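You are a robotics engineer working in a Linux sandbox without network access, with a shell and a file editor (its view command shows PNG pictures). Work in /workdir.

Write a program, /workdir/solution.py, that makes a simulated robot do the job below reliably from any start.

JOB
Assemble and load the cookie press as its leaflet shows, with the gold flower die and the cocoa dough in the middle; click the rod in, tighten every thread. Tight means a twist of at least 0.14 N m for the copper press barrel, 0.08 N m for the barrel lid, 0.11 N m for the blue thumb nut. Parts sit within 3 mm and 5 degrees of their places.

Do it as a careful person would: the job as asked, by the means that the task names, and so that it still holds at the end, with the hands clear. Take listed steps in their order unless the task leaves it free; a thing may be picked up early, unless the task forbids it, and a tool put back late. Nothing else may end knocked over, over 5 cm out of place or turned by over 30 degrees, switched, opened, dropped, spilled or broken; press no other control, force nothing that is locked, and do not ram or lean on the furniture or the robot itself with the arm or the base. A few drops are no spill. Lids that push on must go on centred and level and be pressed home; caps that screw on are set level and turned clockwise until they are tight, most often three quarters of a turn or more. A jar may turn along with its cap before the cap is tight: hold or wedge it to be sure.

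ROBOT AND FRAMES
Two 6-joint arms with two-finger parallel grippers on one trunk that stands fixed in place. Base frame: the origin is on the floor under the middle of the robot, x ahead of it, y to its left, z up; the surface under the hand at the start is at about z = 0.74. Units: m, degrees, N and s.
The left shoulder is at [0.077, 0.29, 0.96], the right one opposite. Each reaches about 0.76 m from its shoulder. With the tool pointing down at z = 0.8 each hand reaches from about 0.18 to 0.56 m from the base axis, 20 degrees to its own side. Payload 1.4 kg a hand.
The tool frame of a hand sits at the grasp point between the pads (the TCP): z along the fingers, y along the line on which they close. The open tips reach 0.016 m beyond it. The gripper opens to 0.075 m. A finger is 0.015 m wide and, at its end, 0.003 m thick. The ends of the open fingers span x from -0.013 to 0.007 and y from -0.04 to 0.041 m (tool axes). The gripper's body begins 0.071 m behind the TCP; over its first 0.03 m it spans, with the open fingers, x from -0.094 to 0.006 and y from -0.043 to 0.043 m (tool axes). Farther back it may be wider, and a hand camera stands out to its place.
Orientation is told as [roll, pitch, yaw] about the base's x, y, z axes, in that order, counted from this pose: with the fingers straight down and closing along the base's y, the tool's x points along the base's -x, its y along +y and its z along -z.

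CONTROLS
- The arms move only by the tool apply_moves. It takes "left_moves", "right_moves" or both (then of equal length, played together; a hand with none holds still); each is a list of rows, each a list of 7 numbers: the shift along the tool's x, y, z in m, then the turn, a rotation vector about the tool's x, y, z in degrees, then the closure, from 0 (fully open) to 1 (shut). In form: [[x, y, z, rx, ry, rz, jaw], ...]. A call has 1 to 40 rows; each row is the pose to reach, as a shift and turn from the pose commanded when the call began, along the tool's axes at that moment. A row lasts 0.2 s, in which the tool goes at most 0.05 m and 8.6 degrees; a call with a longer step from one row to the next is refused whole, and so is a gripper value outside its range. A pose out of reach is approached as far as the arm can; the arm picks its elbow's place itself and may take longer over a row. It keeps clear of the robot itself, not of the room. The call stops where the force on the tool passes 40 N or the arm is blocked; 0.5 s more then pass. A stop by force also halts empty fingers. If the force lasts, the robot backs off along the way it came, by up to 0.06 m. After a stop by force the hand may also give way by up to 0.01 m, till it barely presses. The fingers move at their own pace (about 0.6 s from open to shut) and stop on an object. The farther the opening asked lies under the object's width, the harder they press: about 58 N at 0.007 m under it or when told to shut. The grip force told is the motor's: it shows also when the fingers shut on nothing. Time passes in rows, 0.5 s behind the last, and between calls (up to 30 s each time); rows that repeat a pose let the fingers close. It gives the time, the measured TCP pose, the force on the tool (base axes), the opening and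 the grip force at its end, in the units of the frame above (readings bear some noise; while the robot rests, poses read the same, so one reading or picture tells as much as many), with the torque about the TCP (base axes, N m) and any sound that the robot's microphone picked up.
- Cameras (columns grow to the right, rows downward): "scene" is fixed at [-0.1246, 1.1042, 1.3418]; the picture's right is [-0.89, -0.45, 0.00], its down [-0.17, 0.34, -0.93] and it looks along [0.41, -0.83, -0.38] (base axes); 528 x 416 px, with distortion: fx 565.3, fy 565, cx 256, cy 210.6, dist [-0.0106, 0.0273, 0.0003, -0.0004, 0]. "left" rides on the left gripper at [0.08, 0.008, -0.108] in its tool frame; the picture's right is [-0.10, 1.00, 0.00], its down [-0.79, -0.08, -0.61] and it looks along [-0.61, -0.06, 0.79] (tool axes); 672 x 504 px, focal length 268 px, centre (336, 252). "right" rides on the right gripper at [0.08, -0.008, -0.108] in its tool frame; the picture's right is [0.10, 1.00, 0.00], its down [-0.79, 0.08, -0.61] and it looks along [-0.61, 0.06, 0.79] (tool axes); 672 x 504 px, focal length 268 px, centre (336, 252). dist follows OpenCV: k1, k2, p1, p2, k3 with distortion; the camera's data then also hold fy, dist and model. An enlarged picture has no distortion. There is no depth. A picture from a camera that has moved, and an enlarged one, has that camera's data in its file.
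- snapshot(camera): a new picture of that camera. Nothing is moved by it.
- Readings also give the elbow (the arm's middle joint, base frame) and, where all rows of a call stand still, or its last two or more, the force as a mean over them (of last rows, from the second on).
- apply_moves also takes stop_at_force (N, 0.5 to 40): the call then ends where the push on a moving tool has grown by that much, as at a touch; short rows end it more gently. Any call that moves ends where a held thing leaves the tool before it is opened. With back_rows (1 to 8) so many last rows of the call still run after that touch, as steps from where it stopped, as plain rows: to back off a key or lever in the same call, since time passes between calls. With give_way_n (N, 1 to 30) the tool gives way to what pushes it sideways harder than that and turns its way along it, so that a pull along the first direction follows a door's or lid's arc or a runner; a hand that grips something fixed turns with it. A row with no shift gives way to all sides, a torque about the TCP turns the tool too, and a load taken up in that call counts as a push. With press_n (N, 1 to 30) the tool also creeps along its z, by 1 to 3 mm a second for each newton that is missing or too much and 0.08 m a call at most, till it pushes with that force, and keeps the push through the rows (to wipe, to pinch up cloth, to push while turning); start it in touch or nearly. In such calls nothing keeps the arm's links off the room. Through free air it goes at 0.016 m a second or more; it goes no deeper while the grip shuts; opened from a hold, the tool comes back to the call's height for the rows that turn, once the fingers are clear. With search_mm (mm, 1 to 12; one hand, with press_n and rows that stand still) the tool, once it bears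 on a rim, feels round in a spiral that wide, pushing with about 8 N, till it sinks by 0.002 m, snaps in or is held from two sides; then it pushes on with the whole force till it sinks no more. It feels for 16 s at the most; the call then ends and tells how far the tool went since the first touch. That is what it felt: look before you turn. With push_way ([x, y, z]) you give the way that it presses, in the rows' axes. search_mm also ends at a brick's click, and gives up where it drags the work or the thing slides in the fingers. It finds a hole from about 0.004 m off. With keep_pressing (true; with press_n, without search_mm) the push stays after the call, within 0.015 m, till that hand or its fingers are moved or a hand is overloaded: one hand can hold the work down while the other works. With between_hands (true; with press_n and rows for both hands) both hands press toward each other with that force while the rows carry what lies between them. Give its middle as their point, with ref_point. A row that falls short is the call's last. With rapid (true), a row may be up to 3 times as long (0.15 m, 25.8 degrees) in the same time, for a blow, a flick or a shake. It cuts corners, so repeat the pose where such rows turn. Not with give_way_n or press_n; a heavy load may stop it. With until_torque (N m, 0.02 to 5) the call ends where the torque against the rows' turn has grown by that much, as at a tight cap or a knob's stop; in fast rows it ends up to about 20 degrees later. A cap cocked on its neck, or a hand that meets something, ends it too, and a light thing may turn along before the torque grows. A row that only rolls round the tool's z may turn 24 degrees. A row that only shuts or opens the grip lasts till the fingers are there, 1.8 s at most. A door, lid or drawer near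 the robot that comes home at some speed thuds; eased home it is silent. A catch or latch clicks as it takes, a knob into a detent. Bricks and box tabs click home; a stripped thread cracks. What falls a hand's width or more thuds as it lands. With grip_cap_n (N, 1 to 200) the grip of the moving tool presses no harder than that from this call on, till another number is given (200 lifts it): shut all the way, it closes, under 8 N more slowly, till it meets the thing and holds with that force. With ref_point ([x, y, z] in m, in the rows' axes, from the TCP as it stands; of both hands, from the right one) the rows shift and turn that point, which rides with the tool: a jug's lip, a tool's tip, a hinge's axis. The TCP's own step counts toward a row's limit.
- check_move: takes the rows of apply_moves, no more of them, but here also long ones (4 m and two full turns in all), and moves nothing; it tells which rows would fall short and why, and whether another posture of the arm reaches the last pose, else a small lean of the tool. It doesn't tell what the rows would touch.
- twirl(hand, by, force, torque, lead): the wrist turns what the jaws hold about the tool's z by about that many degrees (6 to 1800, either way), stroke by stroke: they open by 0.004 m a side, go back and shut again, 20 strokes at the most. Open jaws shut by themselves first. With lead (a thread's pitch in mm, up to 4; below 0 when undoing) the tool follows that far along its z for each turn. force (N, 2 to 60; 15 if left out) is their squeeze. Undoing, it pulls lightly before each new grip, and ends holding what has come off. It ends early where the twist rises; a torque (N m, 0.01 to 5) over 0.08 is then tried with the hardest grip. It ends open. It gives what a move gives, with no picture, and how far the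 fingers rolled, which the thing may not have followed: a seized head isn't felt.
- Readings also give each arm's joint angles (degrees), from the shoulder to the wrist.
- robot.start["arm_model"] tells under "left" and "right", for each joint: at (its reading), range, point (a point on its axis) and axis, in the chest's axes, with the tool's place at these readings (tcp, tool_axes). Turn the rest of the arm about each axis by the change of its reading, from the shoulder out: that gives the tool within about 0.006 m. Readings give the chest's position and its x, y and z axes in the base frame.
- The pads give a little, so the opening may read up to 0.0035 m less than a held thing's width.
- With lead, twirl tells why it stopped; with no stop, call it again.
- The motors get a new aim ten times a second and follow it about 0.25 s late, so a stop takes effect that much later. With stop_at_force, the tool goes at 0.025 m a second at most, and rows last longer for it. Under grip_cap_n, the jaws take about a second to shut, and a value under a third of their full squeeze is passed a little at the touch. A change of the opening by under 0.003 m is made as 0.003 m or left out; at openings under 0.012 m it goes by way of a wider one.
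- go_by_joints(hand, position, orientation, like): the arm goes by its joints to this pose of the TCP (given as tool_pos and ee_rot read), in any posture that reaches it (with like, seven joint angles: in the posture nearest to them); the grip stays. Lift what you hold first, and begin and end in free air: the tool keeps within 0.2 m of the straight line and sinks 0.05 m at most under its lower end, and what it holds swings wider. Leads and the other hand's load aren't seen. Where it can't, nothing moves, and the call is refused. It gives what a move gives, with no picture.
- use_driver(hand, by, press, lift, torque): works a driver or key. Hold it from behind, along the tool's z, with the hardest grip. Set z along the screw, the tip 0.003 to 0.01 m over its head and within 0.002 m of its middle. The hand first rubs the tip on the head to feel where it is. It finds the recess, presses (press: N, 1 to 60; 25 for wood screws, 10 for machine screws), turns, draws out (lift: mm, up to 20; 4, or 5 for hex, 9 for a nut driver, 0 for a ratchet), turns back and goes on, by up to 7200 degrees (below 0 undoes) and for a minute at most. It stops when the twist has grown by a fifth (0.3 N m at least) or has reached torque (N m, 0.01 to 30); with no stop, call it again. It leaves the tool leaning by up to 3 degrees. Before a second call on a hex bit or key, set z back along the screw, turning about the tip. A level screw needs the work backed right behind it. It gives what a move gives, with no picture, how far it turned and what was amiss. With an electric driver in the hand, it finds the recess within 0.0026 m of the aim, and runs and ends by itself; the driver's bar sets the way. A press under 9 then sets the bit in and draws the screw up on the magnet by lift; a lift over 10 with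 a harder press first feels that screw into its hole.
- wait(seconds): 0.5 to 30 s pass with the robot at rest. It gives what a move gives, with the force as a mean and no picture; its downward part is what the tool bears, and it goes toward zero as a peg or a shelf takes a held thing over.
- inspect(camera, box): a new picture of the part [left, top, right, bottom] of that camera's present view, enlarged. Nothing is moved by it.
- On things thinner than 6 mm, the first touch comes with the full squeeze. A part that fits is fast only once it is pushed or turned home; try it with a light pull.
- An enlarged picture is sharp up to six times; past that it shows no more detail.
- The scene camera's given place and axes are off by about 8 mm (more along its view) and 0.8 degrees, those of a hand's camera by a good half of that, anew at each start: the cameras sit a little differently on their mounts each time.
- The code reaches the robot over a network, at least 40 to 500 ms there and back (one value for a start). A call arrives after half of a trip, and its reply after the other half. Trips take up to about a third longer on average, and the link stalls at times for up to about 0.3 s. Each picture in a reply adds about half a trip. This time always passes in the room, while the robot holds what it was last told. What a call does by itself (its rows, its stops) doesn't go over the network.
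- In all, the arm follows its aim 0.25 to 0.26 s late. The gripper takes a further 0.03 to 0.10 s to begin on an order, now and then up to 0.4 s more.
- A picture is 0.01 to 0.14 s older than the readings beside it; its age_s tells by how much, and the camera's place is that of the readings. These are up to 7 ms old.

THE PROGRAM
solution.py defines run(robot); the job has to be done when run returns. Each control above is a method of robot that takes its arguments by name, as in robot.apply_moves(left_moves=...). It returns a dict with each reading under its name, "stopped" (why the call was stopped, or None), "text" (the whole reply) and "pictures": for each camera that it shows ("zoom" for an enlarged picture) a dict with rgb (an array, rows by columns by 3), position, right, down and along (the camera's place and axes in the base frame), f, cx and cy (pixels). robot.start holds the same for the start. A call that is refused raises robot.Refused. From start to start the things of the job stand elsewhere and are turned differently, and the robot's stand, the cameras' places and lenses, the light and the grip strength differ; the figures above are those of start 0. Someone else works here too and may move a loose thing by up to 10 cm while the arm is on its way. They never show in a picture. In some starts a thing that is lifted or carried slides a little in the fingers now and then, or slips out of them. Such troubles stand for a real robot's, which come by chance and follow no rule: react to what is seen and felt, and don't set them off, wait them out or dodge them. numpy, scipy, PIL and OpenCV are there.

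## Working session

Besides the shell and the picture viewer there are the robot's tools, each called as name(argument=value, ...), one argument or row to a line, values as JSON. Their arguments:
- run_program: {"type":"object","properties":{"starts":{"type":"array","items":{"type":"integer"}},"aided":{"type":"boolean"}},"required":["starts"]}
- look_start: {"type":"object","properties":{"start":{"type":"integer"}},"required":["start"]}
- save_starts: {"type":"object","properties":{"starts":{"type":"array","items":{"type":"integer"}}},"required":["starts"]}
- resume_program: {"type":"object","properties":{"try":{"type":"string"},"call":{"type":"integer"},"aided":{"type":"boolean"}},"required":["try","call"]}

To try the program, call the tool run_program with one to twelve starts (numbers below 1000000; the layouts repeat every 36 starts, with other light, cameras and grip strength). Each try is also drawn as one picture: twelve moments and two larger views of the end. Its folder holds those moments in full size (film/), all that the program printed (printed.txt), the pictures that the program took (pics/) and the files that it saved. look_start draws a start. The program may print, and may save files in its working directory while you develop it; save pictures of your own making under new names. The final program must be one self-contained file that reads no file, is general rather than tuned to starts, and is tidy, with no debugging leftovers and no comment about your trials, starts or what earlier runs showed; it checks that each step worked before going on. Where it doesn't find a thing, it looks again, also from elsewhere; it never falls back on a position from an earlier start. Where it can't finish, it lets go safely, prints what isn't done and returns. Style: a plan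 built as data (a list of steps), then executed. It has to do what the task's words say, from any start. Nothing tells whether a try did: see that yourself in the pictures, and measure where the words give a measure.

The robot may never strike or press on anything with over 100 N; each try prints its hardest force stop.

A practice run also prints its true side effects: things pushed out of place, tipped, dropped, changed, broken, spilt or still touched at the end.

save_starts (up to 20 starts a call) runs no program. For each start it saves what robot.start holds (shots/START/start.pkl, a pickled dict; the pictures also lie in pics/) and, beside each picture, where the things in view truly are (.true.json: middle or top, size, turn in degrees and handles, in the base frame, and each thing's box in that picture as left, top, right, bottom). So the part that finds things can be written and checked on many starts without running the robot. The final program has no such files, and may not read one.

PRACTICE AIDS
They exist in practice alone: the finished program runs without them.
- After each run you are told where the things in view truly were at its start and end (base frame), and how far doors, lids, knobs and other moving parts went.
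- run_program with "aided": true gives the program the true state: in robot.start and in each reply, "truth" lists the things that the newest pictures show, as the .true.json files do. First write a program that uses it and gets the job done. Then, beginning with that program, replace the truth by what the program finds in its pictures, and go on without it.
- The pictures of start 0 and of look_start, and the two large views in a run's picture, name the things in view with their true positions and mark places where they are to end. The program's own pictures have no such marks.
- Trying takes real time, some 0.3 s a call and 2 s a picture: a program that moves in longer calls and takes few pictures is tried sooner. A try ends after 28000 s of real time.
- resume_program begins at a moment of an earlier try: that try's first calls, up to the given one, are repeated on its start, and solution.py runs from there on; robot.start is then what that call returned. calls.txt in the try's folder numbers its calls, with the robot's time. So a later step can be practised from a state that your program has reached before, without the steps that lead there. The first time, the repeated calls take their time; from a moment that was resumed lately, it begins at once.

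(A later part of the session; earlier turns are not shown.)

```bash
cd /workdir && cat src/sight.py src/world.py src/eyes.py
```

```text
CELL = 0.003
GRID = np.dstack(np.meshgrid(np.arange(0.12, 0.9, CELL), np.arange(-0.42, 0.68, CELL), indexing="ij"))


def over(value, limit, softness=0.06):
    return 0.5 + 0.5 * np.tanh((value - limit) / softness)


def from_above(picture, height):
    """The picture laid on a level plane: colours (red/green, blue/green, brightness; logs, the table's taken off) and weights."""
    if height not in picture.maps:
        points = np.dstack([GRID, np.full(GRID.shape[:2], TABLE + height)])
        seen = apply(inv(picture.T), points)
        pixels = picture.project(seen)
        shown = picture.shows(pixels) & (seen[..., 2] > 0.03) & ~picture.hides(pixels)
        far = np.linalg.norm(seen, axis=-1)
        weight = shown * ((picture.T[2, 3] - TABLE) / far) ** 3 * 0.3 / far
        r, g, b = np.moveaxis(np.log(picture.sample(picture.smooth, pixels) + 8), -1, 0)
        colour = np.dstack([r - g, b - g, (r + g + b) / 3])
        middle = shown & (np.abs(GRID - [0.43, 0.15]) < [0.17, 0.28]).all(-1)
        colour -= np.median(colour[middle], 0) if middle.sum() > 300 else np.nan
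        picture.maps[height] = np.nan_to_num(colour).astype(np.float32), (weight * np.isfinite(colour[..., 0])).astype(np.float32)
    return picture.maps[height]


def colour_map(pictures, height, test):
    """How far each cell passes a colour test, over all the pictures, and how well it was seen."""
    maps = [from_above(picture, height) for picture in pictures]
    weight = sum(w for _, w in maps)
    return sum(test(*np.moveaxis(colour, -1, 0)) * w for colour, w in maps) / (weight + 1e-3), weight


def patches(pictures, look, count, near=None):
    """Level poses (best first) at which a patch of the look's colour and size stands out from what is round it."""
    share, _ = colour_map(pictures, look.height, look.colour)
    length, width = look.size
    half = int((length / 2 + 0.02) / CELL)
    offsets = np.dstack(np.mgrid[-half:half + 1, -half:half + 1]) * CELL
    yaws = np.radians(np.arange(0, 180, 1 / length if length > width else 180))
    scores = []
    for yaw in yaws:
        along, across = np.moveaxis(np.abs(offsets @ rot(yaw * UP)[:2, :2]), -1, 0)
        out = np.hypot(np.maximum(along - (length - width) / 2, 0), across) - width / 2
        inside, rim = out < -0.001, (out > 0.004) & (out < 0.016)
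        scores.append(cv2.filter2D(share, -1, (inside / inside.sum() - look.apart * rim / rim.sum()).astype(np.float32)))
    best, way = np.max(scores, 0), np.argmax(scores, 0)
    if near is not None:
        best[np.linalg.norm(GRID - near[0][:2], axis=-1) > near[1]] = 0
    found = []
    while len(found) < count and best.max() > 0.15:
        at = np.unravel_index(best.argmax(), best.shape)
        found.append((pose([*GRID[at], TABLE], rot(yaws[way[at]] * UP)), best[at]))
        best[np.linalg.norm(GRID - GRID[at], axis=-1) < 0.4 * length + 0.01] = 0
    return found


class Look:
    """How a thing shows from above: a test of its colour, its size and the height it shows at (mm), and the ways it may lie."""

    def __init__(self, colour, size, height, lies=(np.eye(4),), apart=1.0):
        self.colour, self.lies, self.apart = colour, lies, apart
        self.size, self.height = np.array(size) / 1000, height / 1000


def blue(r, b, light):
    return over(b - r, 0.45)


def wooden(r, b, light):
    return over(r - b, 0.35) * over(-r, -0.36)


def bare(r, b, light):
    return over(-abs(r - b), -0.07, 0.02) * over(light, -0.7)


def lying(radius, length, slope):
    """The two ways in which a round thing lies along x, with its own x down."""
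    flat = pose([0, 0, radius], rot([0, math.radians(90 - slope), 0])) @ pose([0, 0, -length / 2])
    return flat, pose(axes=rot(math.pi * UP)) @ flat


LOOKS = {
    "foot": Look(blue, (80, 80), 12),
    "lid": Look(blue, (56, 56), 12),
    "nut": Look(blue, (27, 27), 12),
    "die holder": Look(lambda r, b, light: over(r - b, 0.12) / 2 + over(r - b, 0.35) / 2, (248, 60), 12),
    "die": Look(lambda r, b, light: over(-b - r, 0.3), (47, 47), 25),
    "plate": Look(lambda r, b, light: np.clip(0.4 + 2.5 * light + 2 * np.clip(r - b, -0.2, 0.2), -0.5, 1), (164, 164), 10),
    "cocoa": Look(lambda r, b, light: over(r, 0.19) * over(-light, 0.22, 0.1), (39, 39), 25),
    "honey": Look(lambda r, b, light: over(-b, 0.22) * over(light, -0.15, 0.1), (39, 39), 25),
    "barrel": Look(lambda r, b, light: over(r, 0.33) * over(-b, 0.22), (118, 50), 25, lying(0.0252, 0.112, 1.5)),
    "rod holder": Look(wooden, (62, 62), 25, spun(np.eye(4), (0, 30, 60))),
    "handle": Look(lambda r, b, light: over(r, 0.17) * over(-light, 0.05, 0.1), (88, 20), 12),
    "piston": Look(lambda r, b, light: np.clip(0.5 + 1.5 * light, -1, 1.5) * over(-abs(r - b), -0.2), (41, 41), 12),
}


class Thing:
    """Something on the table: a list of (shape, pose) pairs and the pose T of the whole."""

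    def __init__(self, name, T=None, shapes=None):
        self.name, self.T = name, T
        self.body = [(shape, np.eye(4)) for shape in shapes or SHAPES[name]]
        self.grip = None

    def solids(self, T=None):
        T = self.T if T is None else T
        return [(shape, T @ at) for shape, at in self.body]

    def corners(self, T=None):
        return np.vstack([apply(at, shape.corners) for shape, at in self.solids(T)])

    def middle(self, T=None):
        corners = self.corners(T)
        return (corners.min(0) + corners.max(0)) / 2

    def distance(self, points):
        return np.min([shape.distance(apply(inv(at), points)) for shape, at in self.solids()], 0)


class World:
    """What the robot knows of the table, and moves that keep clear of it."""

    def __init__(self, robot):
        self.robot = robot
        self.left, self.right = self.arms = [Arm(robot, "left"), Arm(robot, "right")]
        self.things = []
        self.shelf = Thing("shelf", np.eye(4))
        self.table = None

    def named(self, name):
        return next(thing for thing in self.things if thing.name == name)

    def inside(self, points):
        """How far the points lie within the table's outline."""
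        return -(points[..., :2] @ self.table[:, :2].T + self.table[:, 2]).max(-1)

    def ground(self, thing, point):
        """The height above the table at which a thing would stand at a point."""
        for bed in self.standing():
            if bed.name in BEDS.get(thing.name, ()) and bed.distance(np.r_[point[:2], TABLE + 0.002]) < 0:
                return BEDS[thing.name][bed.name]
        return 0.0

    def other(self, arm):
        return self.right if arm is self.left else self.left

    def standing(self):
        return [thing for thing in self.things if thing.T is not None and thing.grip is None]

    def clearance(self, arm, q, width=None, load=None, ignore=(), both=True):
        """Least distance of the arm, and of a load (thing, grip), from everything else, for each posture in q."""
        centres, radii = arm.balls(q, width)
        room = np.minimum((centres[..., 2] - radii - TABLE + 0.006).min(-1),
                          (self.shelf.distance(centres[..., :-8, :]) - radii[:-8]).min(-1))
        load = load or (arm.held and (arm.held, arm.held.grip))
        if load:
            tool = arm.chain.forward(q)
            corners = load[0].corners(load[1])
            corners = np.einsum("...ij,nj->...ni", tool[..., :3, :3], corners) + tool[..., None, :3, 3]
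            room = np.minimum(room, corners[..., 2].min(-1) - TABLE + 0.02)
            centres, radii = np.concatenate([centres, corners], -2), np.r_[radii, np.zeros(corners.shape[-2])]
        for thing in self.standing():
            if thing not in ignore and not (load and thing is load[0]):
                corners = thing.corners()
                near = np.all((centres > corners.min(0) - 0.08) & (centres < corners.max(0) + 0.08), -1)
                distance = np.full(near.shape, 0.08)
                distance[near] = thing.distance(centres[near])
                room = np.minimum(room, (distance - radii).min(-1))
        if both:
            theirs, sizes = self.other(arm).balls(self.other(arm).q)
            large = radii > 0.003
            apart = np.linalg.norm(centres[..., large, None, :] - theirs[sizes > 0.003], axis=-1)
            room = np.minimum(room, (apart - radii[large, None] - sizes[sizes > 0.003]).min((-1, -2)) - 0.005)
        return room

    def travel(self, arm, goal, speed=0.035):
        """Go to a pose by the joints, rising over whatever is in the way."""
        end, room = arm.chain.solve(goal)
        if room < -0.02:
            raise Trouble(f"the {arm.side} arm cannot reach there")
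        ends = self.clearance(arm, np.array([arm.q, end]))
        lifts = np.radians([(0, 0, 0, 0, 0, 0), (0, -8, 0, 4, 0, 0), (0, -8, -8, 12, 0, 0), (0, -18, 0, 6, 0, 0),
                            (0, -18, -14, 20, 0, 0), (0, -30, 0, 5, 0, 0), (0, -30, -20, 20, 0, 0), (0, -45, -10, 10, 0, 0)])
        low, high = arm.chain.low + 0.03, arm.chain.high - 0.03
        best = None
        for a, b in sorted(np.ndindex(len(lifts), len(lifts)), key=lambda ab: (max(ab), sum(ab))):
            via = [arm.q, np.clip(arm.q + lifts[a], low, high), np.clip(end + lifts[b], low, high), end]
            path = np.vstack([np.linspace(p, n, int(np.abs(n - p).max() / 0.035) + 2)[1:] for p, n in zip(via, via[1:])])
            at = arm.chain.forward(path)[:, :3, 3]
            gone = np.cumsum(np.linalg.norm(np.diff(at, axis=0, prepend=[arm.tool[:3, 3]]), axis=1))
            wanted = np.minimum(np.minimum(ends[0] + 0.15 * gone, ends[1] + 0.15 * (gone[-1] - gone)) - 0.002, 0.022)
            lack = (wanted - self.clearance(arm, path)).max()
            if best is None or lack < best[0]:
                best = lack, path
            if lack <= 0:
                break
        if best[0] > 0.012:
            raise Trouble(f"the {arm.side} arm has no free way")
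        if arm.adrift and ends[0] > 0.012:
            arm.regain_aim()
        arm.follow(best[1], speed)
        arm.expect_free()
        if arm.adrift and ends[1] > 0.012:
            arm.regain_aim()
            arm.follow([end], speed)

    def park(self, arm):
        goal = pose(arm.base + 0.25 * heading(25 * arm.sign) + 0.98 * UP, hand_axes(25 * arm.sign))
        if gap(arm.tool, goal)[0] > 0.03:
            self.travel(arm, goal)

    def covers(self, picture, thing):
        """Solids that may hide a part of the thing, in the camera's frame."""
        back = inv(picture.T)
        pixels = picture.project(apply(back, thing.corners(self.pose_of(thing))))
        found = list(picture.hand)
        for other in self.things:
            if other is not thing and other.T is not None:
                for shape, T in other.solids(back @ self.pose_of(other)):
                    theirs = picture.project(apply(T, shape.corners))
                    if np.all(theirs.max(0) > pixels.min(0) - 8) and np.all(theirs.min(0) < pixels.max(0) + 8):
                        found.append((shape, T))
        other = self.other(picture.arm)
        return found + [(shape, back @ T) for shape, T in other.hand_solids() + self.shelf.solids()]

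    def pose_of(self, thing):
        for arm in self.arms:
            if arm.held is thing:
                thing.T = arm.tool @ thing.grip
        return thing.T

    def find(self, picture, thing, spread, axes=np.eye(3), guess=None, count=3):
        """Fit a thing near where it should be; spread is along and about the axes. The fit's T is in the base frame."""
        guess = self.pose_of(thing) if guess is None else guess
        back = inv(picture.T)
        fit = locate(picture, thing.body, back @ guess, back @ pose(thing.middle(guess), axes), spread,
                     self.covers(picture, thing), count)
        if fit:
            fit.T = picture.T @ fit.T
        return fit

    def calibrate(self, sightings, pictures):
        """Joint offsets, the arms' stands and the things' places from sightings: (picture, thing, its middle in the camera's frame)."""
        things = list({id(thing): thing for _, thing, _ in sightings}.values())
        which = np.array([things.index(thing) for _, thing, _ in sightings])
        side = np.array([self.arms.index(picture.arm) for picture, _, _ in sightings])
        readings = np.array([picture.reading for picture, _, _ in sightings])
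        seen = np.array([point for _, _, point in sightings])
        middles = np.array([thing.middle() for thing in things])
        sizes = np.array([np.ptp(thing.corners(), axis=0).max() for thing in things])[which]
        far = np.linalg.norm(seen, axis=1)
        doubt = np.tile([0.035] * 6 + [0.003] * 3 + [0.006] * 2 + [0.004] * 3, 2)

        def errors(x):
            places = middles + np.c_[x[28:].reshape(-1, 2), np.zeros(len(things))]
            miss = np.zeros(seen.shape)
            for k, arm in enumerate(self.arms):
                offsets, chain, mount = arm.corrected(x[14 * k:14 * k + 14])
                T = chain.forward(readings[side == k] + offsets) @ mount
                miss[side == k] = np.einsum("nji,nj->ni", T[:, :3, :3], places[which[side == k]] - T[:, :3, 3]) - seen[side == k]
            deep = np.sum(miss * seen, 1) / far
            across = (miss - deep[:, None] * seen / far[:, None]) / (0.0005 + 0.002 * far[:, None])
            return np.r_[across.ravel(), deep / (0.001 + 0.0015 * far ** 2 / sizes)], x[:28] / doubt

        x = np.r_[self.left.errors, self.right.errors, np.zeros(2 * len(things))]
        for scale in (20, 5, 2, 1.5):
            weights = 1 / np.sqrt(1 + (errors(x)[0] / scale) ** 2)
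            x = optimize.least_squares(lambda x: np.concatenate([e * w for e, w in zip(errors(x), (weights, 1))]), x,
                                       x_scale=0.01, max_nfev=8).x
        for arm, found in zip(self.arms, x[:28].reshape(2, 14)):
            arm.errors = found
            arm.offsets, arm.chain, arm.mount = arm.corrected(found)
        for thing, shift in zip(things, x[28:].reshape(-1, 2)):
            thing.T = shifted(thing.T, [*shift, 0])
        for picture in pictures:
            picture.arm.place(picture)


SURVEY = {
    "left": [(2, 14, 76, 71, 101, -87), (60, -7, 109, 74, 119, -69), (13, 2, 91, 80, 92, -13), (12, 23, 65, 81, 83, -13),
             (38, -6, 85, 81, 98, 21), (-3, 8, 88, 77, 81, 34), (22, -10, 101, 81, 87, 39), (40, 11, 85, 80, 94, 73),
             (3, 20, 61, 80, 74, 83), (10, 46, 58, 76, 90, 55), (45, 45, 58, 76, 100, -40), (-11, 45, 60, 80, 75, -80)],
    "right": [(45, 1, 101, 51, 112, -82), (62, 8, 82, 64, 114, -80), (20, 11, 72, 78, 87, -47), (37, 20, 69, 76, 88, -16),
              (41, 37, 41, 81, 76, 37), (34, 28, 60, 81, 66, 50), (39, 18, 76, 79, 80, 50), (13, 9, 88, 70, 60, 53),
              (58, 20, 66, 74, 90, 54), (35, 46, 58, 76, 90, 55), (57, 45, 58, 76, 100, -40), (22, 45, 60, 80, 75, -80)],
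}
FROM_AFAR = np.array([0.003, 0.003, 0.0015, 0.01, 0.01, 0.12])
DIE_SEATS = [pose([x, 0, 0.02]) for x in (-0.08, 0, 0.08)]


class Eyes:
    """Finding the things on the table."""

    def __init__(self, world):
        self.world = world

    def look_round(self, arm, postures):
        pictures = []
        self.world.park(self.world.other(arm))
        for q in np.radians(postures):
            if self.world.clearance(arm, q[None], 0.075)[0] > 0.03:
                arm.open_on_the_way(0.075)
                self.world.travel(arm, arm.chain.forward(q))
                pictures.append(arm.picture())
        return pictures

    def landmark(self, thing, pictures):
        """Sightings of a thing in pictures whose poses are still some degrees off: those on which most of them agree."""
        found = []
        for picture in pictures:
            for T, score in patches([picture], LOOKS[thing.name], 2):
                way = T[:3, 3] - picture.T[:3, 3]
                side = unit(np.cross(way, UP))
                thing.T = T
                fit = self.world.find(picture, thing, [0.004, 0.004, 0.06 * np.linalg.norm(way), 0.04, 0.04, 0.04],
                                      np.array([side, np.cross(unit(way), side), unit(way)]).T, count=2)
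                if fit and fit.support > 0.55:
                    found.append((picture, fit, score * (fit.support - 0.5)))
        thing.T = None
        if not found:
            return []
        places = np.array([fit.T[:2, 3] for _, fit, _ in found])
        near = spatial.distance.cdist(places, places) < 0.045
        agreed = near[np.argmax(near @ [weight for _, _, weight in found])]
        thing.T = pose([*np.median(places[agreed], 0), TABLE])
        return [(picture, thing, apply(inv(picture.T), thing.middle(fit.T))) for (picture, fit, _), ok in zip(found, agreed) if ok]

    def fits(self, thing, T, pictures, count):
        """Fits of a thing, put at T, in the pictures that show that place best."""
        i, j = np.rint((T[:2, 3] - GRID[0, 0]) / CELL).astype(int).clip(8, np.array(GRID.shape[:2]) - 9)
        weights = [from_above(picture, 0.012)[1][i - 8:i + 9, j - 8:j + 9].min() for picture in pictures]
        thing.T = T
        found = [(pictures[k], self.world.find(pictures[k], thing, FROM_AFAR, count=1))
                 for k in np.argsort(weights)[::-1][:count] if weights[k] > 0]
        return [(picture, fit) for picture, fit in found if fit]

    def search(self, thing, pictures, near=None):
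        """Find a thing by its colour and check it by its edges; near is a place and a distance to keep to."""
        look, before = LOOKS[thing.name], thing.T
        taken = [other for other in self.world.standing() if other is not thing and other.name not in BEDS.get(thing.name, ())]
        best = 0.55, None
        for T, score in patches(pictures, look, 10, near):
            if any(other.distance(T[:3, 3] + look.height * UP) < 0.004 for other in taken):
                continue
            for lie in look.lies:
                guess = shifted(T @ lie, self.world.ground(thing, T[:3, 3]) * UP)
                found = [fit for _, fit in self.fits(thing, guess, pictures, 5)]
                merit = np.mean([fit.merit for fit in found] or 0) + 0.2 * score
                if merit > best[0]:
                    turn = np.median([rotvec(fit.T[:3, :3] @ guess[:3, :3].T)[2] for fit in found])
                    shift = np.median([thing.middle(fit.T) for fit in found], 0) - thing.middle(guess)
                    best = merit, shifted(turned(guess, turn * UP, thing.middle(guess)), shift * [1, 1, 0])
            if best[0] > 0.88:
                break
        thing.T = before if best[1] is None else best[1]
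        return best[1] is not None

    def take_stock(self, pictures):
        """Calibrate the arms and find everything in the pictures. Gives the names of what is missing."""
        world = self.world
        world.things = [Thing(name) for name in ("foot", "lid", "nut")]
        sightings = [sighting for thing in world.things for sighting in self.landmark(thing, pictures)]
        if len(sightings) < 8:
            return ["foot"]
        world.calibrate(sightings, pictures)
        world.things, missing = [], []
        for name in ("die holder", "plate", "cocoa", "honey", "honey", "foot", "lid", "nut", "barrel", "rod holder", "handle", "piston"):
            thing = Thing(name)
            if name == "die holder":
                thing.body += [(DIE, seat) for seat in DIE_SEATS]
            bed = [other for other in world.things if other.name in BEDS.get(name, ())]
            if not self.search(thing, pictures, (bed[0].T[:3, 3], 0.075) if bed else None):
                missing.append(name)
                continue
            world.things.append(thing)
            if name == "die holder":
                self.sort_dies(thing, pictures)
            if name == "rod holder":
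                world.things.append(Thing("rod", shifted(thing.T, 0.008 * UP)))
        marks = [thing for thing in world.things if thing.name not in ("rod", "barrel", "plate", "die holder")]
        world.calibrate([(picture, thing, apply(inv(picture.T), thing.middle(fit.T))) for thing in marks
                         for picture, fit in self.fits(thing, thing.T, pictures, 24) if fit.support > 0.55], pictures)
        for thing in world.things:
            if thing.name in ("barrel", "plate", "die holder"):
                self.search(thing, pictures, (thing.middle(), 0.03))
        world.named("rod").T[:2, 3] = world.named("rod holder").T[:2, 3]
        self.map_table(pictures)
        return missing

    def sort_dies(self, holder, pictures):
        gold = colour_map(pictures, LOOKS["die"].height, LOOKS["die"].colour)[0]
        seats = [holder.T @ seat for seat in DIE_SEATS]
        seats.sort(key=lambda T: -gold[np.linalg.norm(GRID - T[:2, 3], axis=-1) < 0.02].mean())
        holder.body = holder.body[:1]
        self.world.things += [Thing(name, T) for name, T in zip(("die", "other die", "other die"), seats)]

    def map_table(self, pictures):
        """The table's outline, and blocks for whatever else stands on it: a large one is the leaflet, leaning back."""
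        share, weight = colour_map(pictures, 0.0, bare)
        free = cv2.morphologyEx(np.uint8(share > 0.5), cv2.MORPH_OPEN, np.ones((5, 5)))
        labels, _ = ndimage.label(free)
        top = labels == np.argmax(np.bincount(labels[labels > 0]))
        self.world.table = spatial.ConvexHull(GRID[top]).equations
        known = np.zeros(top.shape, np.uint8)
        for thing in self.world.things:
            cv2.fillConvexPoly(known, cv2.convexHull(np.int32((thing.corners()[:, :2] - GRID[0, 0]) / CELL)[:, ::-1].copy()), 1)
        rest = (share < 0.3) & (weight > 0.05) & (self.world.inside(GRID) > 0.006) & (cv2.dilate(known, np.ones((7, 7))) == 0)
        labels, count = ndimage.label(cv2.morphologyEx(np.uint8(rest), cv2.MORPH_OPEN, np.ones((9, 9))))
        for cells in (GRID[labels == k + 1] for k in range(count)):
            plan = cells[spatial.ConvexHull(cells).vertices] * 1000
            height = 265 if np.ptp(cells[:, 1]) > 0.25 and len(cells) * CELL ** 2 > 0.025 else 45
            corners = np.vstack([np.c_[plan, np.zeros(len(plan))], np.c_[plan + [0.55 * height, 0], np.full(len(plan), height)]])
            self.world.things.append(Thing("clutter", pose(TABLE * UP), [Block(corners)]))
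```

```bash
cd /workdir && cat src/hands.py exp/dev.py exp/common.py; cat t32.py sv.py t24.py
```

```text
ON_TABLE = np.array([0.004, 0.004, 0.0012, 0.004, 0.004, 0.004])
IN_HAND = np.array([0.002, 0.0006, 0.002, 0.012, 0.03, 0.01])
SLIPPED = np.array([0.008, 0.002, 0.008, 0.03, 0.15, 0.03])


def upright_grasps(thing, part, yaws, leans):
    """Tool poses, in an upright part's frame, with the lowest corner of the fingers at the part's tip height."""
    grasps = []
    for lean in leans:
        for yaw in yaws:
            axes = hand_axes(yaw, -lean)
            pad = np.array([0.001 + 0.003 * math.sin(math.radians(lean)), 0, 0.012])
            lowest = (FINGER[:4] @ axes[2]).min() / 1000
            grasps.append(pose([*-(axes @ pad)[:2], part.tip - lowest], axes))
    return np.array(grasps)


class Hands:
    """Taking, carrying and setting down."""

    def __init__(self, world):
        self.world = world

    def awkwardness(self, arm, tools, rise, width, load=None, ignore=()):
        """A cost for each tool pose, and for the pose that much above it; infinite where either is out of the question."""
        both = np.stack([tools, tools + pose(rise * UP) - np.eye(4)])
        q, room = arm.chain.solve(both)
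        cost = np.full(len(tools), np.inf)
        fit = np.flatnonzero(room.min(0) > 0.035)
        if len(fit):
            clear = self.world.clearance(arm, q[:, fit], width, load, ignore, both=False).min(0)
            lean = np.degrees(np.arccos(-tools[fit, 2, 2].clip(-1, 1)))
            camera = apply(inv(self.world.shelf.T), (both[1, fit] @ arm.mount)[:, :3, 3])
            cost[fit] = np.where(clear > 0.002, (lean / 20) ** 2 + 0.02 / (clear + 0.002) + 0.15 / room.min(0)[fit]
                                 + 0.3 * q[0, fit, 5] ** 2 + 0.7 * (q[0, fit, 4] - math.pi / 2) ** 2
                                 + 100 * np.maximum(0.18 - camera[:, 0], 0), np.inf)
        return cost

    def spot(self, arm, thing, spread=ON_TABLE):
        picture = arm.picture(self.frame(thing, 2.5 * spread[0]))
        fit = self.world.find(picture, thing, spread)
        if fit is None or fit.support < 0.3:
            raise Trouble(f"the {thing.name} is not where it was")
        thing.T = fit.T

    def frame(self, thing, margin):
        corners = thing.corners(self.world.pose_of(thing))
        return corners + margin * unit(corners - corners.mean(0))

    def take(self, arm, thing, grasp, rise, force=None):
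        part = PARTS[thing.name]
        arm.jaw = 1 - part.opening / 0.0751
        self.world.travel(arm, shifted(thing.T @ grasp, rise * UP))
        self.spot(arm, thing)
        arm.slide(thing.T @ grasp, within=0.0008, point=(0, 0, 0.012))
        if part.force:
            arm.set_jaw(0, force or part.force)
        else:
            arm.pinch(part.width)
        grip = inv(arm.tool) @ thing.T
        middle = apply(grip, apply(grasp, [0, 0, 0.012]))
        thing.grip, arm.held = shifted(grip, [0, -middle[1], 0]), thing
        if abs(arm.width + 0.0015 - part.width) > 0.004:
            raise Trouble(f"the fingers did not close on the {thing.name}")

    def feel(self, arm, picture):
        """Measure how the held part lies in the fingers."""
        thing = arm.held
        fit = self.world.find(picture, thing, IN_HAND, arm.tool[:3, :3])
        if fit is None or fit.support < 0.5:
            fits = [fit, self.world.find(picture, thing, SLIPPED, arm.tool[:3, :3], count=8)]
            fit = max(filter(None, fits), key=lambda fit: fit.support, default=None)
        if fit is None or fit.support < 0.3:
            raise Trouble(f"the {thing.name} is not in the fingers")
        thing.grip = inv(arm.tool) @ fit.T

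    def let_go(self, arm, rise, gap=0.012):
        thing = arm.held
        self.world.pose_of(thing)
        arm.set_jaw(PARTS[thing.name].width + gap)
        arm.held = thing.grip = None
        arm.slide(shifted(arm.tool, rise * UP), speed=0.012)

    def lower(self, arm, depth, push=0.004, step=0.006):
        """Go down by up to depth, in steps, until the hand lags by push. Gives the way left."""
        top = arm.tool
        for gone in np.linspace(0, depth, int(depth / step) + 2)[1:]:
            arm.follow(arm.line(shifted(top, -gone * UP)), 0.003, learn=False)
            if arm.stopped or apply(arm.tool, [0, 0, 0])[2] - (top[2, 3] - gone) > push:
                break
        return arm.tool[2, 3] - (top[2, 3] - depth)

    def centre(self, arm, press, height, within=0.0006):
        """Bring the held part, upright, over the press's axis with its bottom at a height, by looking at both."""
        thing = arm.held
        for _ in range(7):
            picture = arm.picture(np.vstack([self.frame(thing, 0.004), self.frame(press, 0.006)]))
            self.feel(arm, picture)
            fit = self.world.find(picture, press, ON_TABLE * [0.6, 0.6, 1, 1, 1, 1])
            if fit is None or fit.support < 0.3:
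                raise Trouble("the press is not where it was")
            press.T = fit.T
            now = self.world.pose_of(thing)
            goal = pose(apply(press.T, [0, 0, height]), rot(swing(now[:3, 2], UP)) @ now[:3, :3])
            miss = goal[:3, 3] - now[:3, 3]
            if np.linalg.norm(miss * [1, 1, 0.3]) < within and gap(goal, now)[1] < 1.0:
                return
            arm.slide(goal @ inv(thing.grip), within=within, point=thing.grip[:3, 3])
        raise Trouble(f"the {thing.name} could not be centred")


def lying_grasps(slants):
    """Tool poses across a lying barrel, whose x points down; a slant leans the fingers toward its plain end."""
    pad = spatial.ConvexHull(FINGER[:, [0, 2]] / 1000).equations
    collar = np.array([(x, 0, 0.099) for x in np.linspace(-0.011, 0.011, 5)])
    grasps = []
    for slant in np.radians(slants):
        along = np.array([math.cos(slant), 0, -math.sin(slant)])
        for across in np.array([(0, -1, 0), (0, 1, 0)]):
            for height in (0.072, 0.064, 0.056, 0.048):
                grasp = pose([0, 0, height] - 0.001 * along, np.array([np.cross(across, along), across, along]).T)
                beside = (apply(inv(grasp), collar)[:, [0, 2]] @ pad[:, :2].T + pad[:, 2]).max(1).min()
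                if beside > 0.004 and apply(inv(grasp), BARREL.corners)[:, 2].min() > -0.06:
                    grasps.append(grasp)
                    break
    return np.array(grasps)


import pickle, time, base64, zlib, os
np.set_printoptions(precision=2, suppress=True, linewidth=200)
class Logged:
    def __init__(self, robot):
        self._r = robot; self.Refused = robot.Refused; self.start = robot.start
        self._f = open('log.pkl', 'wb'); self.n = 0; self.truth = robot.start.get('truth')
        self._put('start', {}, robot.start)
    def _put(self, name, kw, r):
        r = dict(r); r['pictures'] = {k: {a: b for a, b in v.items() if a != 'rgb'} for k, v in (r.get('pictures') or {}).items()}
        pickle.dump((self.n, name, kw, r), self._f); self._f.flush()
    def note(self, tag, data):
        pickle.dump((self.n, 'note', tag, data), self._f); self._f.flush()
    def __getattr__(self, name):
        f = getattr(self._r, name)
        def call(**kw):
            t0 = time.time(); r = f(**kw); r['real'] = time.time() - t0; self.n += 1; self._put(name, kw, r); self.truth = r.get('truth', self.truth); return r
        return call
def say(*a): print('[%d]' % LOG.n, *a)
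NAMES = {'cookie press foot': 'foot', 'flower die': 'die', 'star die': 'other die', 'ribbon die': 'other die', 'honey dough round': 'honey',
         'cocoa dough round': 'cocoa', 'press piston': 'piston', 'press handle': 'handle', 'copper press barrel': 'barrel', 'piston rod': 'rod',
         'barrel lid': 'lid', 'blue thumb nut': 'nut', 'dough plate': 'plate', 'rod holder': 'rod holder', 'die holder': 'die holder'}
def true_things(truth):
    out = []; had = set()
    for t in truth:
        n = NAMES.get(t['name']); key = (t['name'], tuple(t['centre']))
        if not n or key in had: continue
        had.add(key)
        th = Thing(n); c = np.array(t['centre']); R = rot(UP * math.radians(t['yaw']))
        if n == 'barrel':
            R = R @ rot(UP * math.pi) @ rot([0, math.radians(88.5), 0]); th.T = pose([c[0], c[1], 0.7652] - 0.056 * R[:, 2], R)
        else:
            z = {'die': .76, 'other die': .76, 'honey': .7437, 'cocoa': .7437, 'rod': .748}.get(n, .74)
            th.T = pose([c[0], c[1], z], R @ rot(UP * math.pi / 2) if n == 'die holder' else R)
        out.append(th)
    return out
def tell_truth(*names):
    LOG.snapshot(camera='scene')
    for t in LOG.truth or []:
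        if NAMES.get(t['name']) in names: say('   true', NAMES[t['name']], t['centre'], 'yaw', t['yaw'], 'tilt', t.get('tilt'), t.get('foot_top_z'))
def draw(pic, solids, covers=(), img=None, col=(255, 0, 255)):
    img = pic.rgb.copy() if img is None else img
    o, P, t, g = visible_edges(pic, solids, covers, spacing=6)
    if len(o):
        for x, y in edge_pixels(pic, [T for _, T in solids], o, P, t)[0]: cv2.circle(img, (int(x * 16), int(y * 16)), 14, col, -1, cv2.LINE_AA, 4)
    return img
_find = World.find
def find(self, picture, thing, spread, *a, **kw):
    guess = kw.get('guess'); guess = self.pose_of(thing) if guess is None else guess
    fit = _find(self, picture, thing, spread, *a, **kw)
    if not hasattr(picture, 'n'): picture.n = LOG.n
    LOG.note('find', dict(n=picture.n, name=thing.name, C=picture.T, guess=guess, T=fit and fit.T, support=fit and fit.support, tool=picture.arm.tool, side=picture.arm.side, width=picture.arm.width, spread=spread))
    if fit and picture.zoom > 1.05:
        picture.drawn = draw(picture, thing.solids(inv(picture.T) @ fit.T), self.covers(picture, thing), getattr(picture, 'drawn', None), (0, 255, 0) if thing.grip is not None else (255, 0, 255))
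        cv2.imwrite('fit_%03d.jpg' % picture.n, picture.drawn[..., ::-1])
        if VERBOSE: say('  find', thing.name, 'sup %.2f seen %.0f' % (fit.support, fit.seen * 1000), 'shift', (thing.middle(fit.T) - thing.middle(guess)) * 1000, 'turn', np.degrees(rotvec(fit.T[:3, :3] @ guess[:3, :3].T)))
    return fit
World.find = find
VERBOSE = True
class Saver(pickle.Pickler):
    def persistent_id(self, o):
        if isinstance(o, Logged): return ('robot',)
        if isinstance(o, (Turned, Block, Part)):
            for k, v in globals().items():
                if v is o: return ('global', k)
            for k, v in PARTS.items():
                if v is o: return ('part', k)
        if isinstance(o, Picture): return ('none',)
        if isinstance(o, type) and globals().get(o.__name__) is o and o.__module__ == World.__module__: return ('global', o.__name__)
class Loader(pickle.Unpickler):
    def persistent_load(self, p):
        return LOG if p[0] == 'robot' else None if p[0] == 'none' else PARTS[p[1]] if p[0] == 'part' else globals()[p[1]]
def save_state(job, tag):
    with open('state_%s.pkl' % tag, 'wb') as f: Saver(f, 2).dump((LOG.n, job))
    say('== state', tag, 'real %.0f s' % (time.time() - T0))
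def load_state():
    import io
    n, job = Loader(io.BytesIO(zlib.decompress(base64.b64decode(STATE)))).load(); LOG.n = n
    for arm in job.world.arms:
        if not hasattr(arm, 'doubt'):
            arm.doubt = np.array([np.diag([0.004, 0.25 * friction]) ** 2 for friction in FRICTION]); arm.friction = FRICTION.copy()
    return job
def begin(robot):
    global LOG, T0
    LOG = Logged(robot); T0 = time.time()
    return LOG
_send = Arm.send
def send(self, aims, **options):
    before = self.reading, self.aim, self.adrift
    _send(self, aims, **options)
    LOG.note('send', dict(side=self.side, q0=before[0], aim0=before[1], adrift=before[2], aims=aims, q1=self.reading, options=options, force=self.force, torque=self.torque, held=self.held and self.held.name))
Arm.send = send
def plan(H, arm, thing, grasps, rise, places, rise2, ignore=()):
    part = PARTS[thing.name]
    c1 = H.awkwardness(arm, thing.T @ grasps, rise, part.opening, ignore=(thing,) + tuple(ignore))
    best = None
    for k in np.argsort(c1)[:12]:
        if not np.isfinite(c1[k]): break
        c2 = H.awkwardness(arm, places @ grasps[k], rise2, part.opening, ignore=(thing,) + tuple(ignore))
        if best is None or c1[k] + c2.min() < best[0]: best = c1[k] + c2.min(), grasps[k], places[c2.argmin()]
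    say('plan', thing.name, '%.2f' % best[0], rpy((thing.T @ best[1])[:3, :3]), rpy((best[2] @ best[1])[:3, :3]))
    return best[1:]
def named(W, n): return [t for t in W.things if t.name == n][0]
def heard(arm): return [l for l in arm.text.split('\n') if not l.startswith(('left', 'right', 'chest', 't:', 'truth'))]
def arc(arm, centre, degrees, start=None, drop=0):
    start = arm.tool if start is None else start
    return arm.chain.solve(np.array([shifted(turned(start, -UP * math.radians(a), centre), -UP * drop * a / 360) for a in np.linspace(0, degrees, int(degrees / 3) + 2)[1:]]))[0]
def yaws(*names):
    LOG.snapshot(camera='scene')
    return {NAMES[t['name']]: (t['yaw'], t['foot_top_z'][0], *t['centre'][:2]) for t in LOG.truth or [] if NAMES.get(t['name']) in names}
def over_rod(H, arm, thing, press, rod, D, heights, yaw=None):
    W = H.world
    side = unit((D @ inv(thing.grip))[:3, 1] * [1, 1, 0]) if thing.name == 'handle' else unit((D @ inv(thing.grip))[:3, 0] * [1, 1, 0])
    W.travel(arm, shifted(D, 0.006 * UP - 0.028 * side) @ inv(thing.grip))
    H.feel(arm, arm.picture(H.frame(thing, 0.005)))
    H.spot(arm, rod, np.array([.003, .003, .001, .02, .02, .15]))
    top = apply(rod.T, [0, 0, 0.094]); say('top', (top - press.T[:3, 3]) * 1000, 'yaw', rpy(rod.T[:3, :3] @ FINGERS_DOWN))
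    R = W.pose_of(thing)[:3, :3]; R = rot(swing(R[:, 2], UP)) @ R
    if yaw: R = rot(UP * wrap(angle_about(UP, R[:, 0], rod.T[:3, 0]), math.pi / 2)) @ R
    at = lambda h: pose(top + (h - 0.213) * UP, R) @ inv(thing.grip)
    arm.slide(at(0.219)); arm.slide(at(0.2165), within=0.0006, point=thing.grip[:3, 3])
    for h in heights:
        arm.follow(np.vstack([arm.line(at(h))]), 0.002, learn=False)
        miss = (W.pose_of(thing)[:3, 3] - (at(h) @ thing.grip)[:3, 3]) * 1000
        say('h %.1f' % (h * 1000), miss, arm.force, heard(arm))
        if arm.force[2] > 3.2: break
    arm.picture(H.frame(thing, 0.01))
from sv import *
from t29 import align
os.makedirs('cal',exist_ok=True)
ims=[]
for s in map(int,sys.argv[1:]):
    t0=time.time(); W,pics=load(s); tr=true_things(truth(s)); E=Eyes(W); miss=E.take_stock(pics)
    pairs=[(m,min((t for t in tr if t.name==m.name),key=lambda t:np.linalg.norm(t.middle()-m.middle()))) for m in W.things if any(t.name==m.name for t in tr)]
    pairs=[(m,t) for m,t in pairs if m.name!='other die' or np.linalg.norm(m.middle()-t.middle())<0.05]
    X=align(np.array([t.middle()[:2] for m,t in pairs]),np.array([m.middle()[:2] for m,t in pairs]))
    err={m.name:np.linalg.norm(apply(X,t.middle())[:2]-m.middle()[:2])*1000 for m,t in pairs}
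    ang={m.name:math.degrees(wrap(angle_about(UP,(X@t.T)[:3,a],m.T[:3,a]),per)) for m,t in pairs for n,a,per in (('barrel',2,2*math.pi),('handle',0,math.pi),('rod holder',0,math.pi/2)) if m.name==n}
    print(s,'%.0fs'%(time.time()-t0),miss,{k:round(v) for k,v in err.items() if v>1.9},{k:round(v) for k,v in ang.items()},(X[:2,3]*1000).round(),np.degrees(W.left.offsets).round(1))
    pickle.dump(dict(errors=[a.errors for a in W.arms],things=[(t.name,t.T) for t in W.things],true={W.things.index(m):t.middle() for m,t in pairs},mounts=[a.mount for a in W.arms],table=W.table,clutter=[t.body[0][0].corners for t in W.things if t.name=='clutter']),open(f'cal/{s}.pkl','wb'))
    im=np.dstack([(200*colour_map(pics,0.0,bare)[0]).astype(np.uint8)]*3)
    for t in W.things:
        c=t.corners(); c=c[c[:,2]<0.741] if t.name=='clutter' else c
        cv2.polylines(im,[cv2.convexHull(np.int32((c[:,:2]-GRID[0,0])/CELL)[:,::-1].copy())],True,(0,255,0) if t.name!='clutter' else (255,0,0) if t.corners()[:,2].max()>0.9 else (255,160,0))
    im[np.abs(W.inside(GRID))<0.002]=(0,100,255); ims.append(im[::-1,::-1])
savemont(ims,cols=4)
from dv import *
from t24 import truth
def load(s,run='059'):
    run=f'runs/{run}_start{s}'; f=Fake(run); W=World(f)
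    for arm in W.arms:
        if not arm.find_mount(arm.adopt(f.start['pictures'][arm.side])): print(s,'NO MOUNT',arm.side)
    pics=[]
    for fn in sorted(glob.glob(run+'/pics/*.png')):
        side=fn[:-4].split('_')[-1]
        if side=='scene' or '/000_' in fn: continue
        p=getattr(W,side).adopt(picdata(fn)); p.name=fn; pics.append(p)
    return W,pics
from dv import *
def truth(s):
    out={}
    for f in glob.glob(f'shots/{s}/pics/*.true.json'):
        for t in json.load(open(f))['things']: out[(t['name'],tuple(t['centre']))]=t
    return list(out.values())
COL={'foot':(0,60,220),'lid':(0,160,255),'nut':(0,0,120),'die':(230,190,0),'barrel':(220,100,30),'handle':(90,40,20),'piston':(120,120,120),'rod':(255,0,255),'honey':(220,180,120),'cocoa':(60,30,0)}
if __name__=='__main__':
  imgs=[]
  for s in range(36):
    img=np.full((220,250,3),255,np.uint8); P=lambda x,y:np.int32(np.c_[(0.68-np.asarray(y))*225,(0.98-np.asarray(x))*225])
    for b in (0.3,-0.3):
        for r in (0.35,0.5,0.65): cv2.circle(img,tuple(P(0.06,b)[0].tolist()),int(r*225),(225,225,225),1)
    for t in truth(s):
        n=NAMES.get(t['name']); c=t['centre']; sz=t['size']
        if n=='barrel': sz=[0.112,0.05]
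        a=math.radians(t['yaw']); R=np.array([[math.cos(a),-math.sin(a)],[math.sin(a),math.cos(a)]])
        col=COL.get(n,(0,170,0) if n else (255,0,0))
        if n in('foot','lid','nut','die','piston','honey','cocoa','plate','other die','rod'): cv2.circle(img,tuple(P(*c[:2])[0].tolist()),max(2,int(sz[0]*112)),col,-1 if n in COL else 1)
        else:
            p=rectangle(*sz[:2])@R.T+c[:2]; (cv2.fillPoly(img,[P(*p.T)],col) if n in COL else cv2.polylines(img,[P(*p.T)],True,col))
    cv2.putText(img,str(s),(2,14),0,0.5,(0,0,0)); cv2.rectangle(img,(0,0),(249,219),(0,0,0)); imgs.append(img)
  savemont(imgs,cols=6)
```

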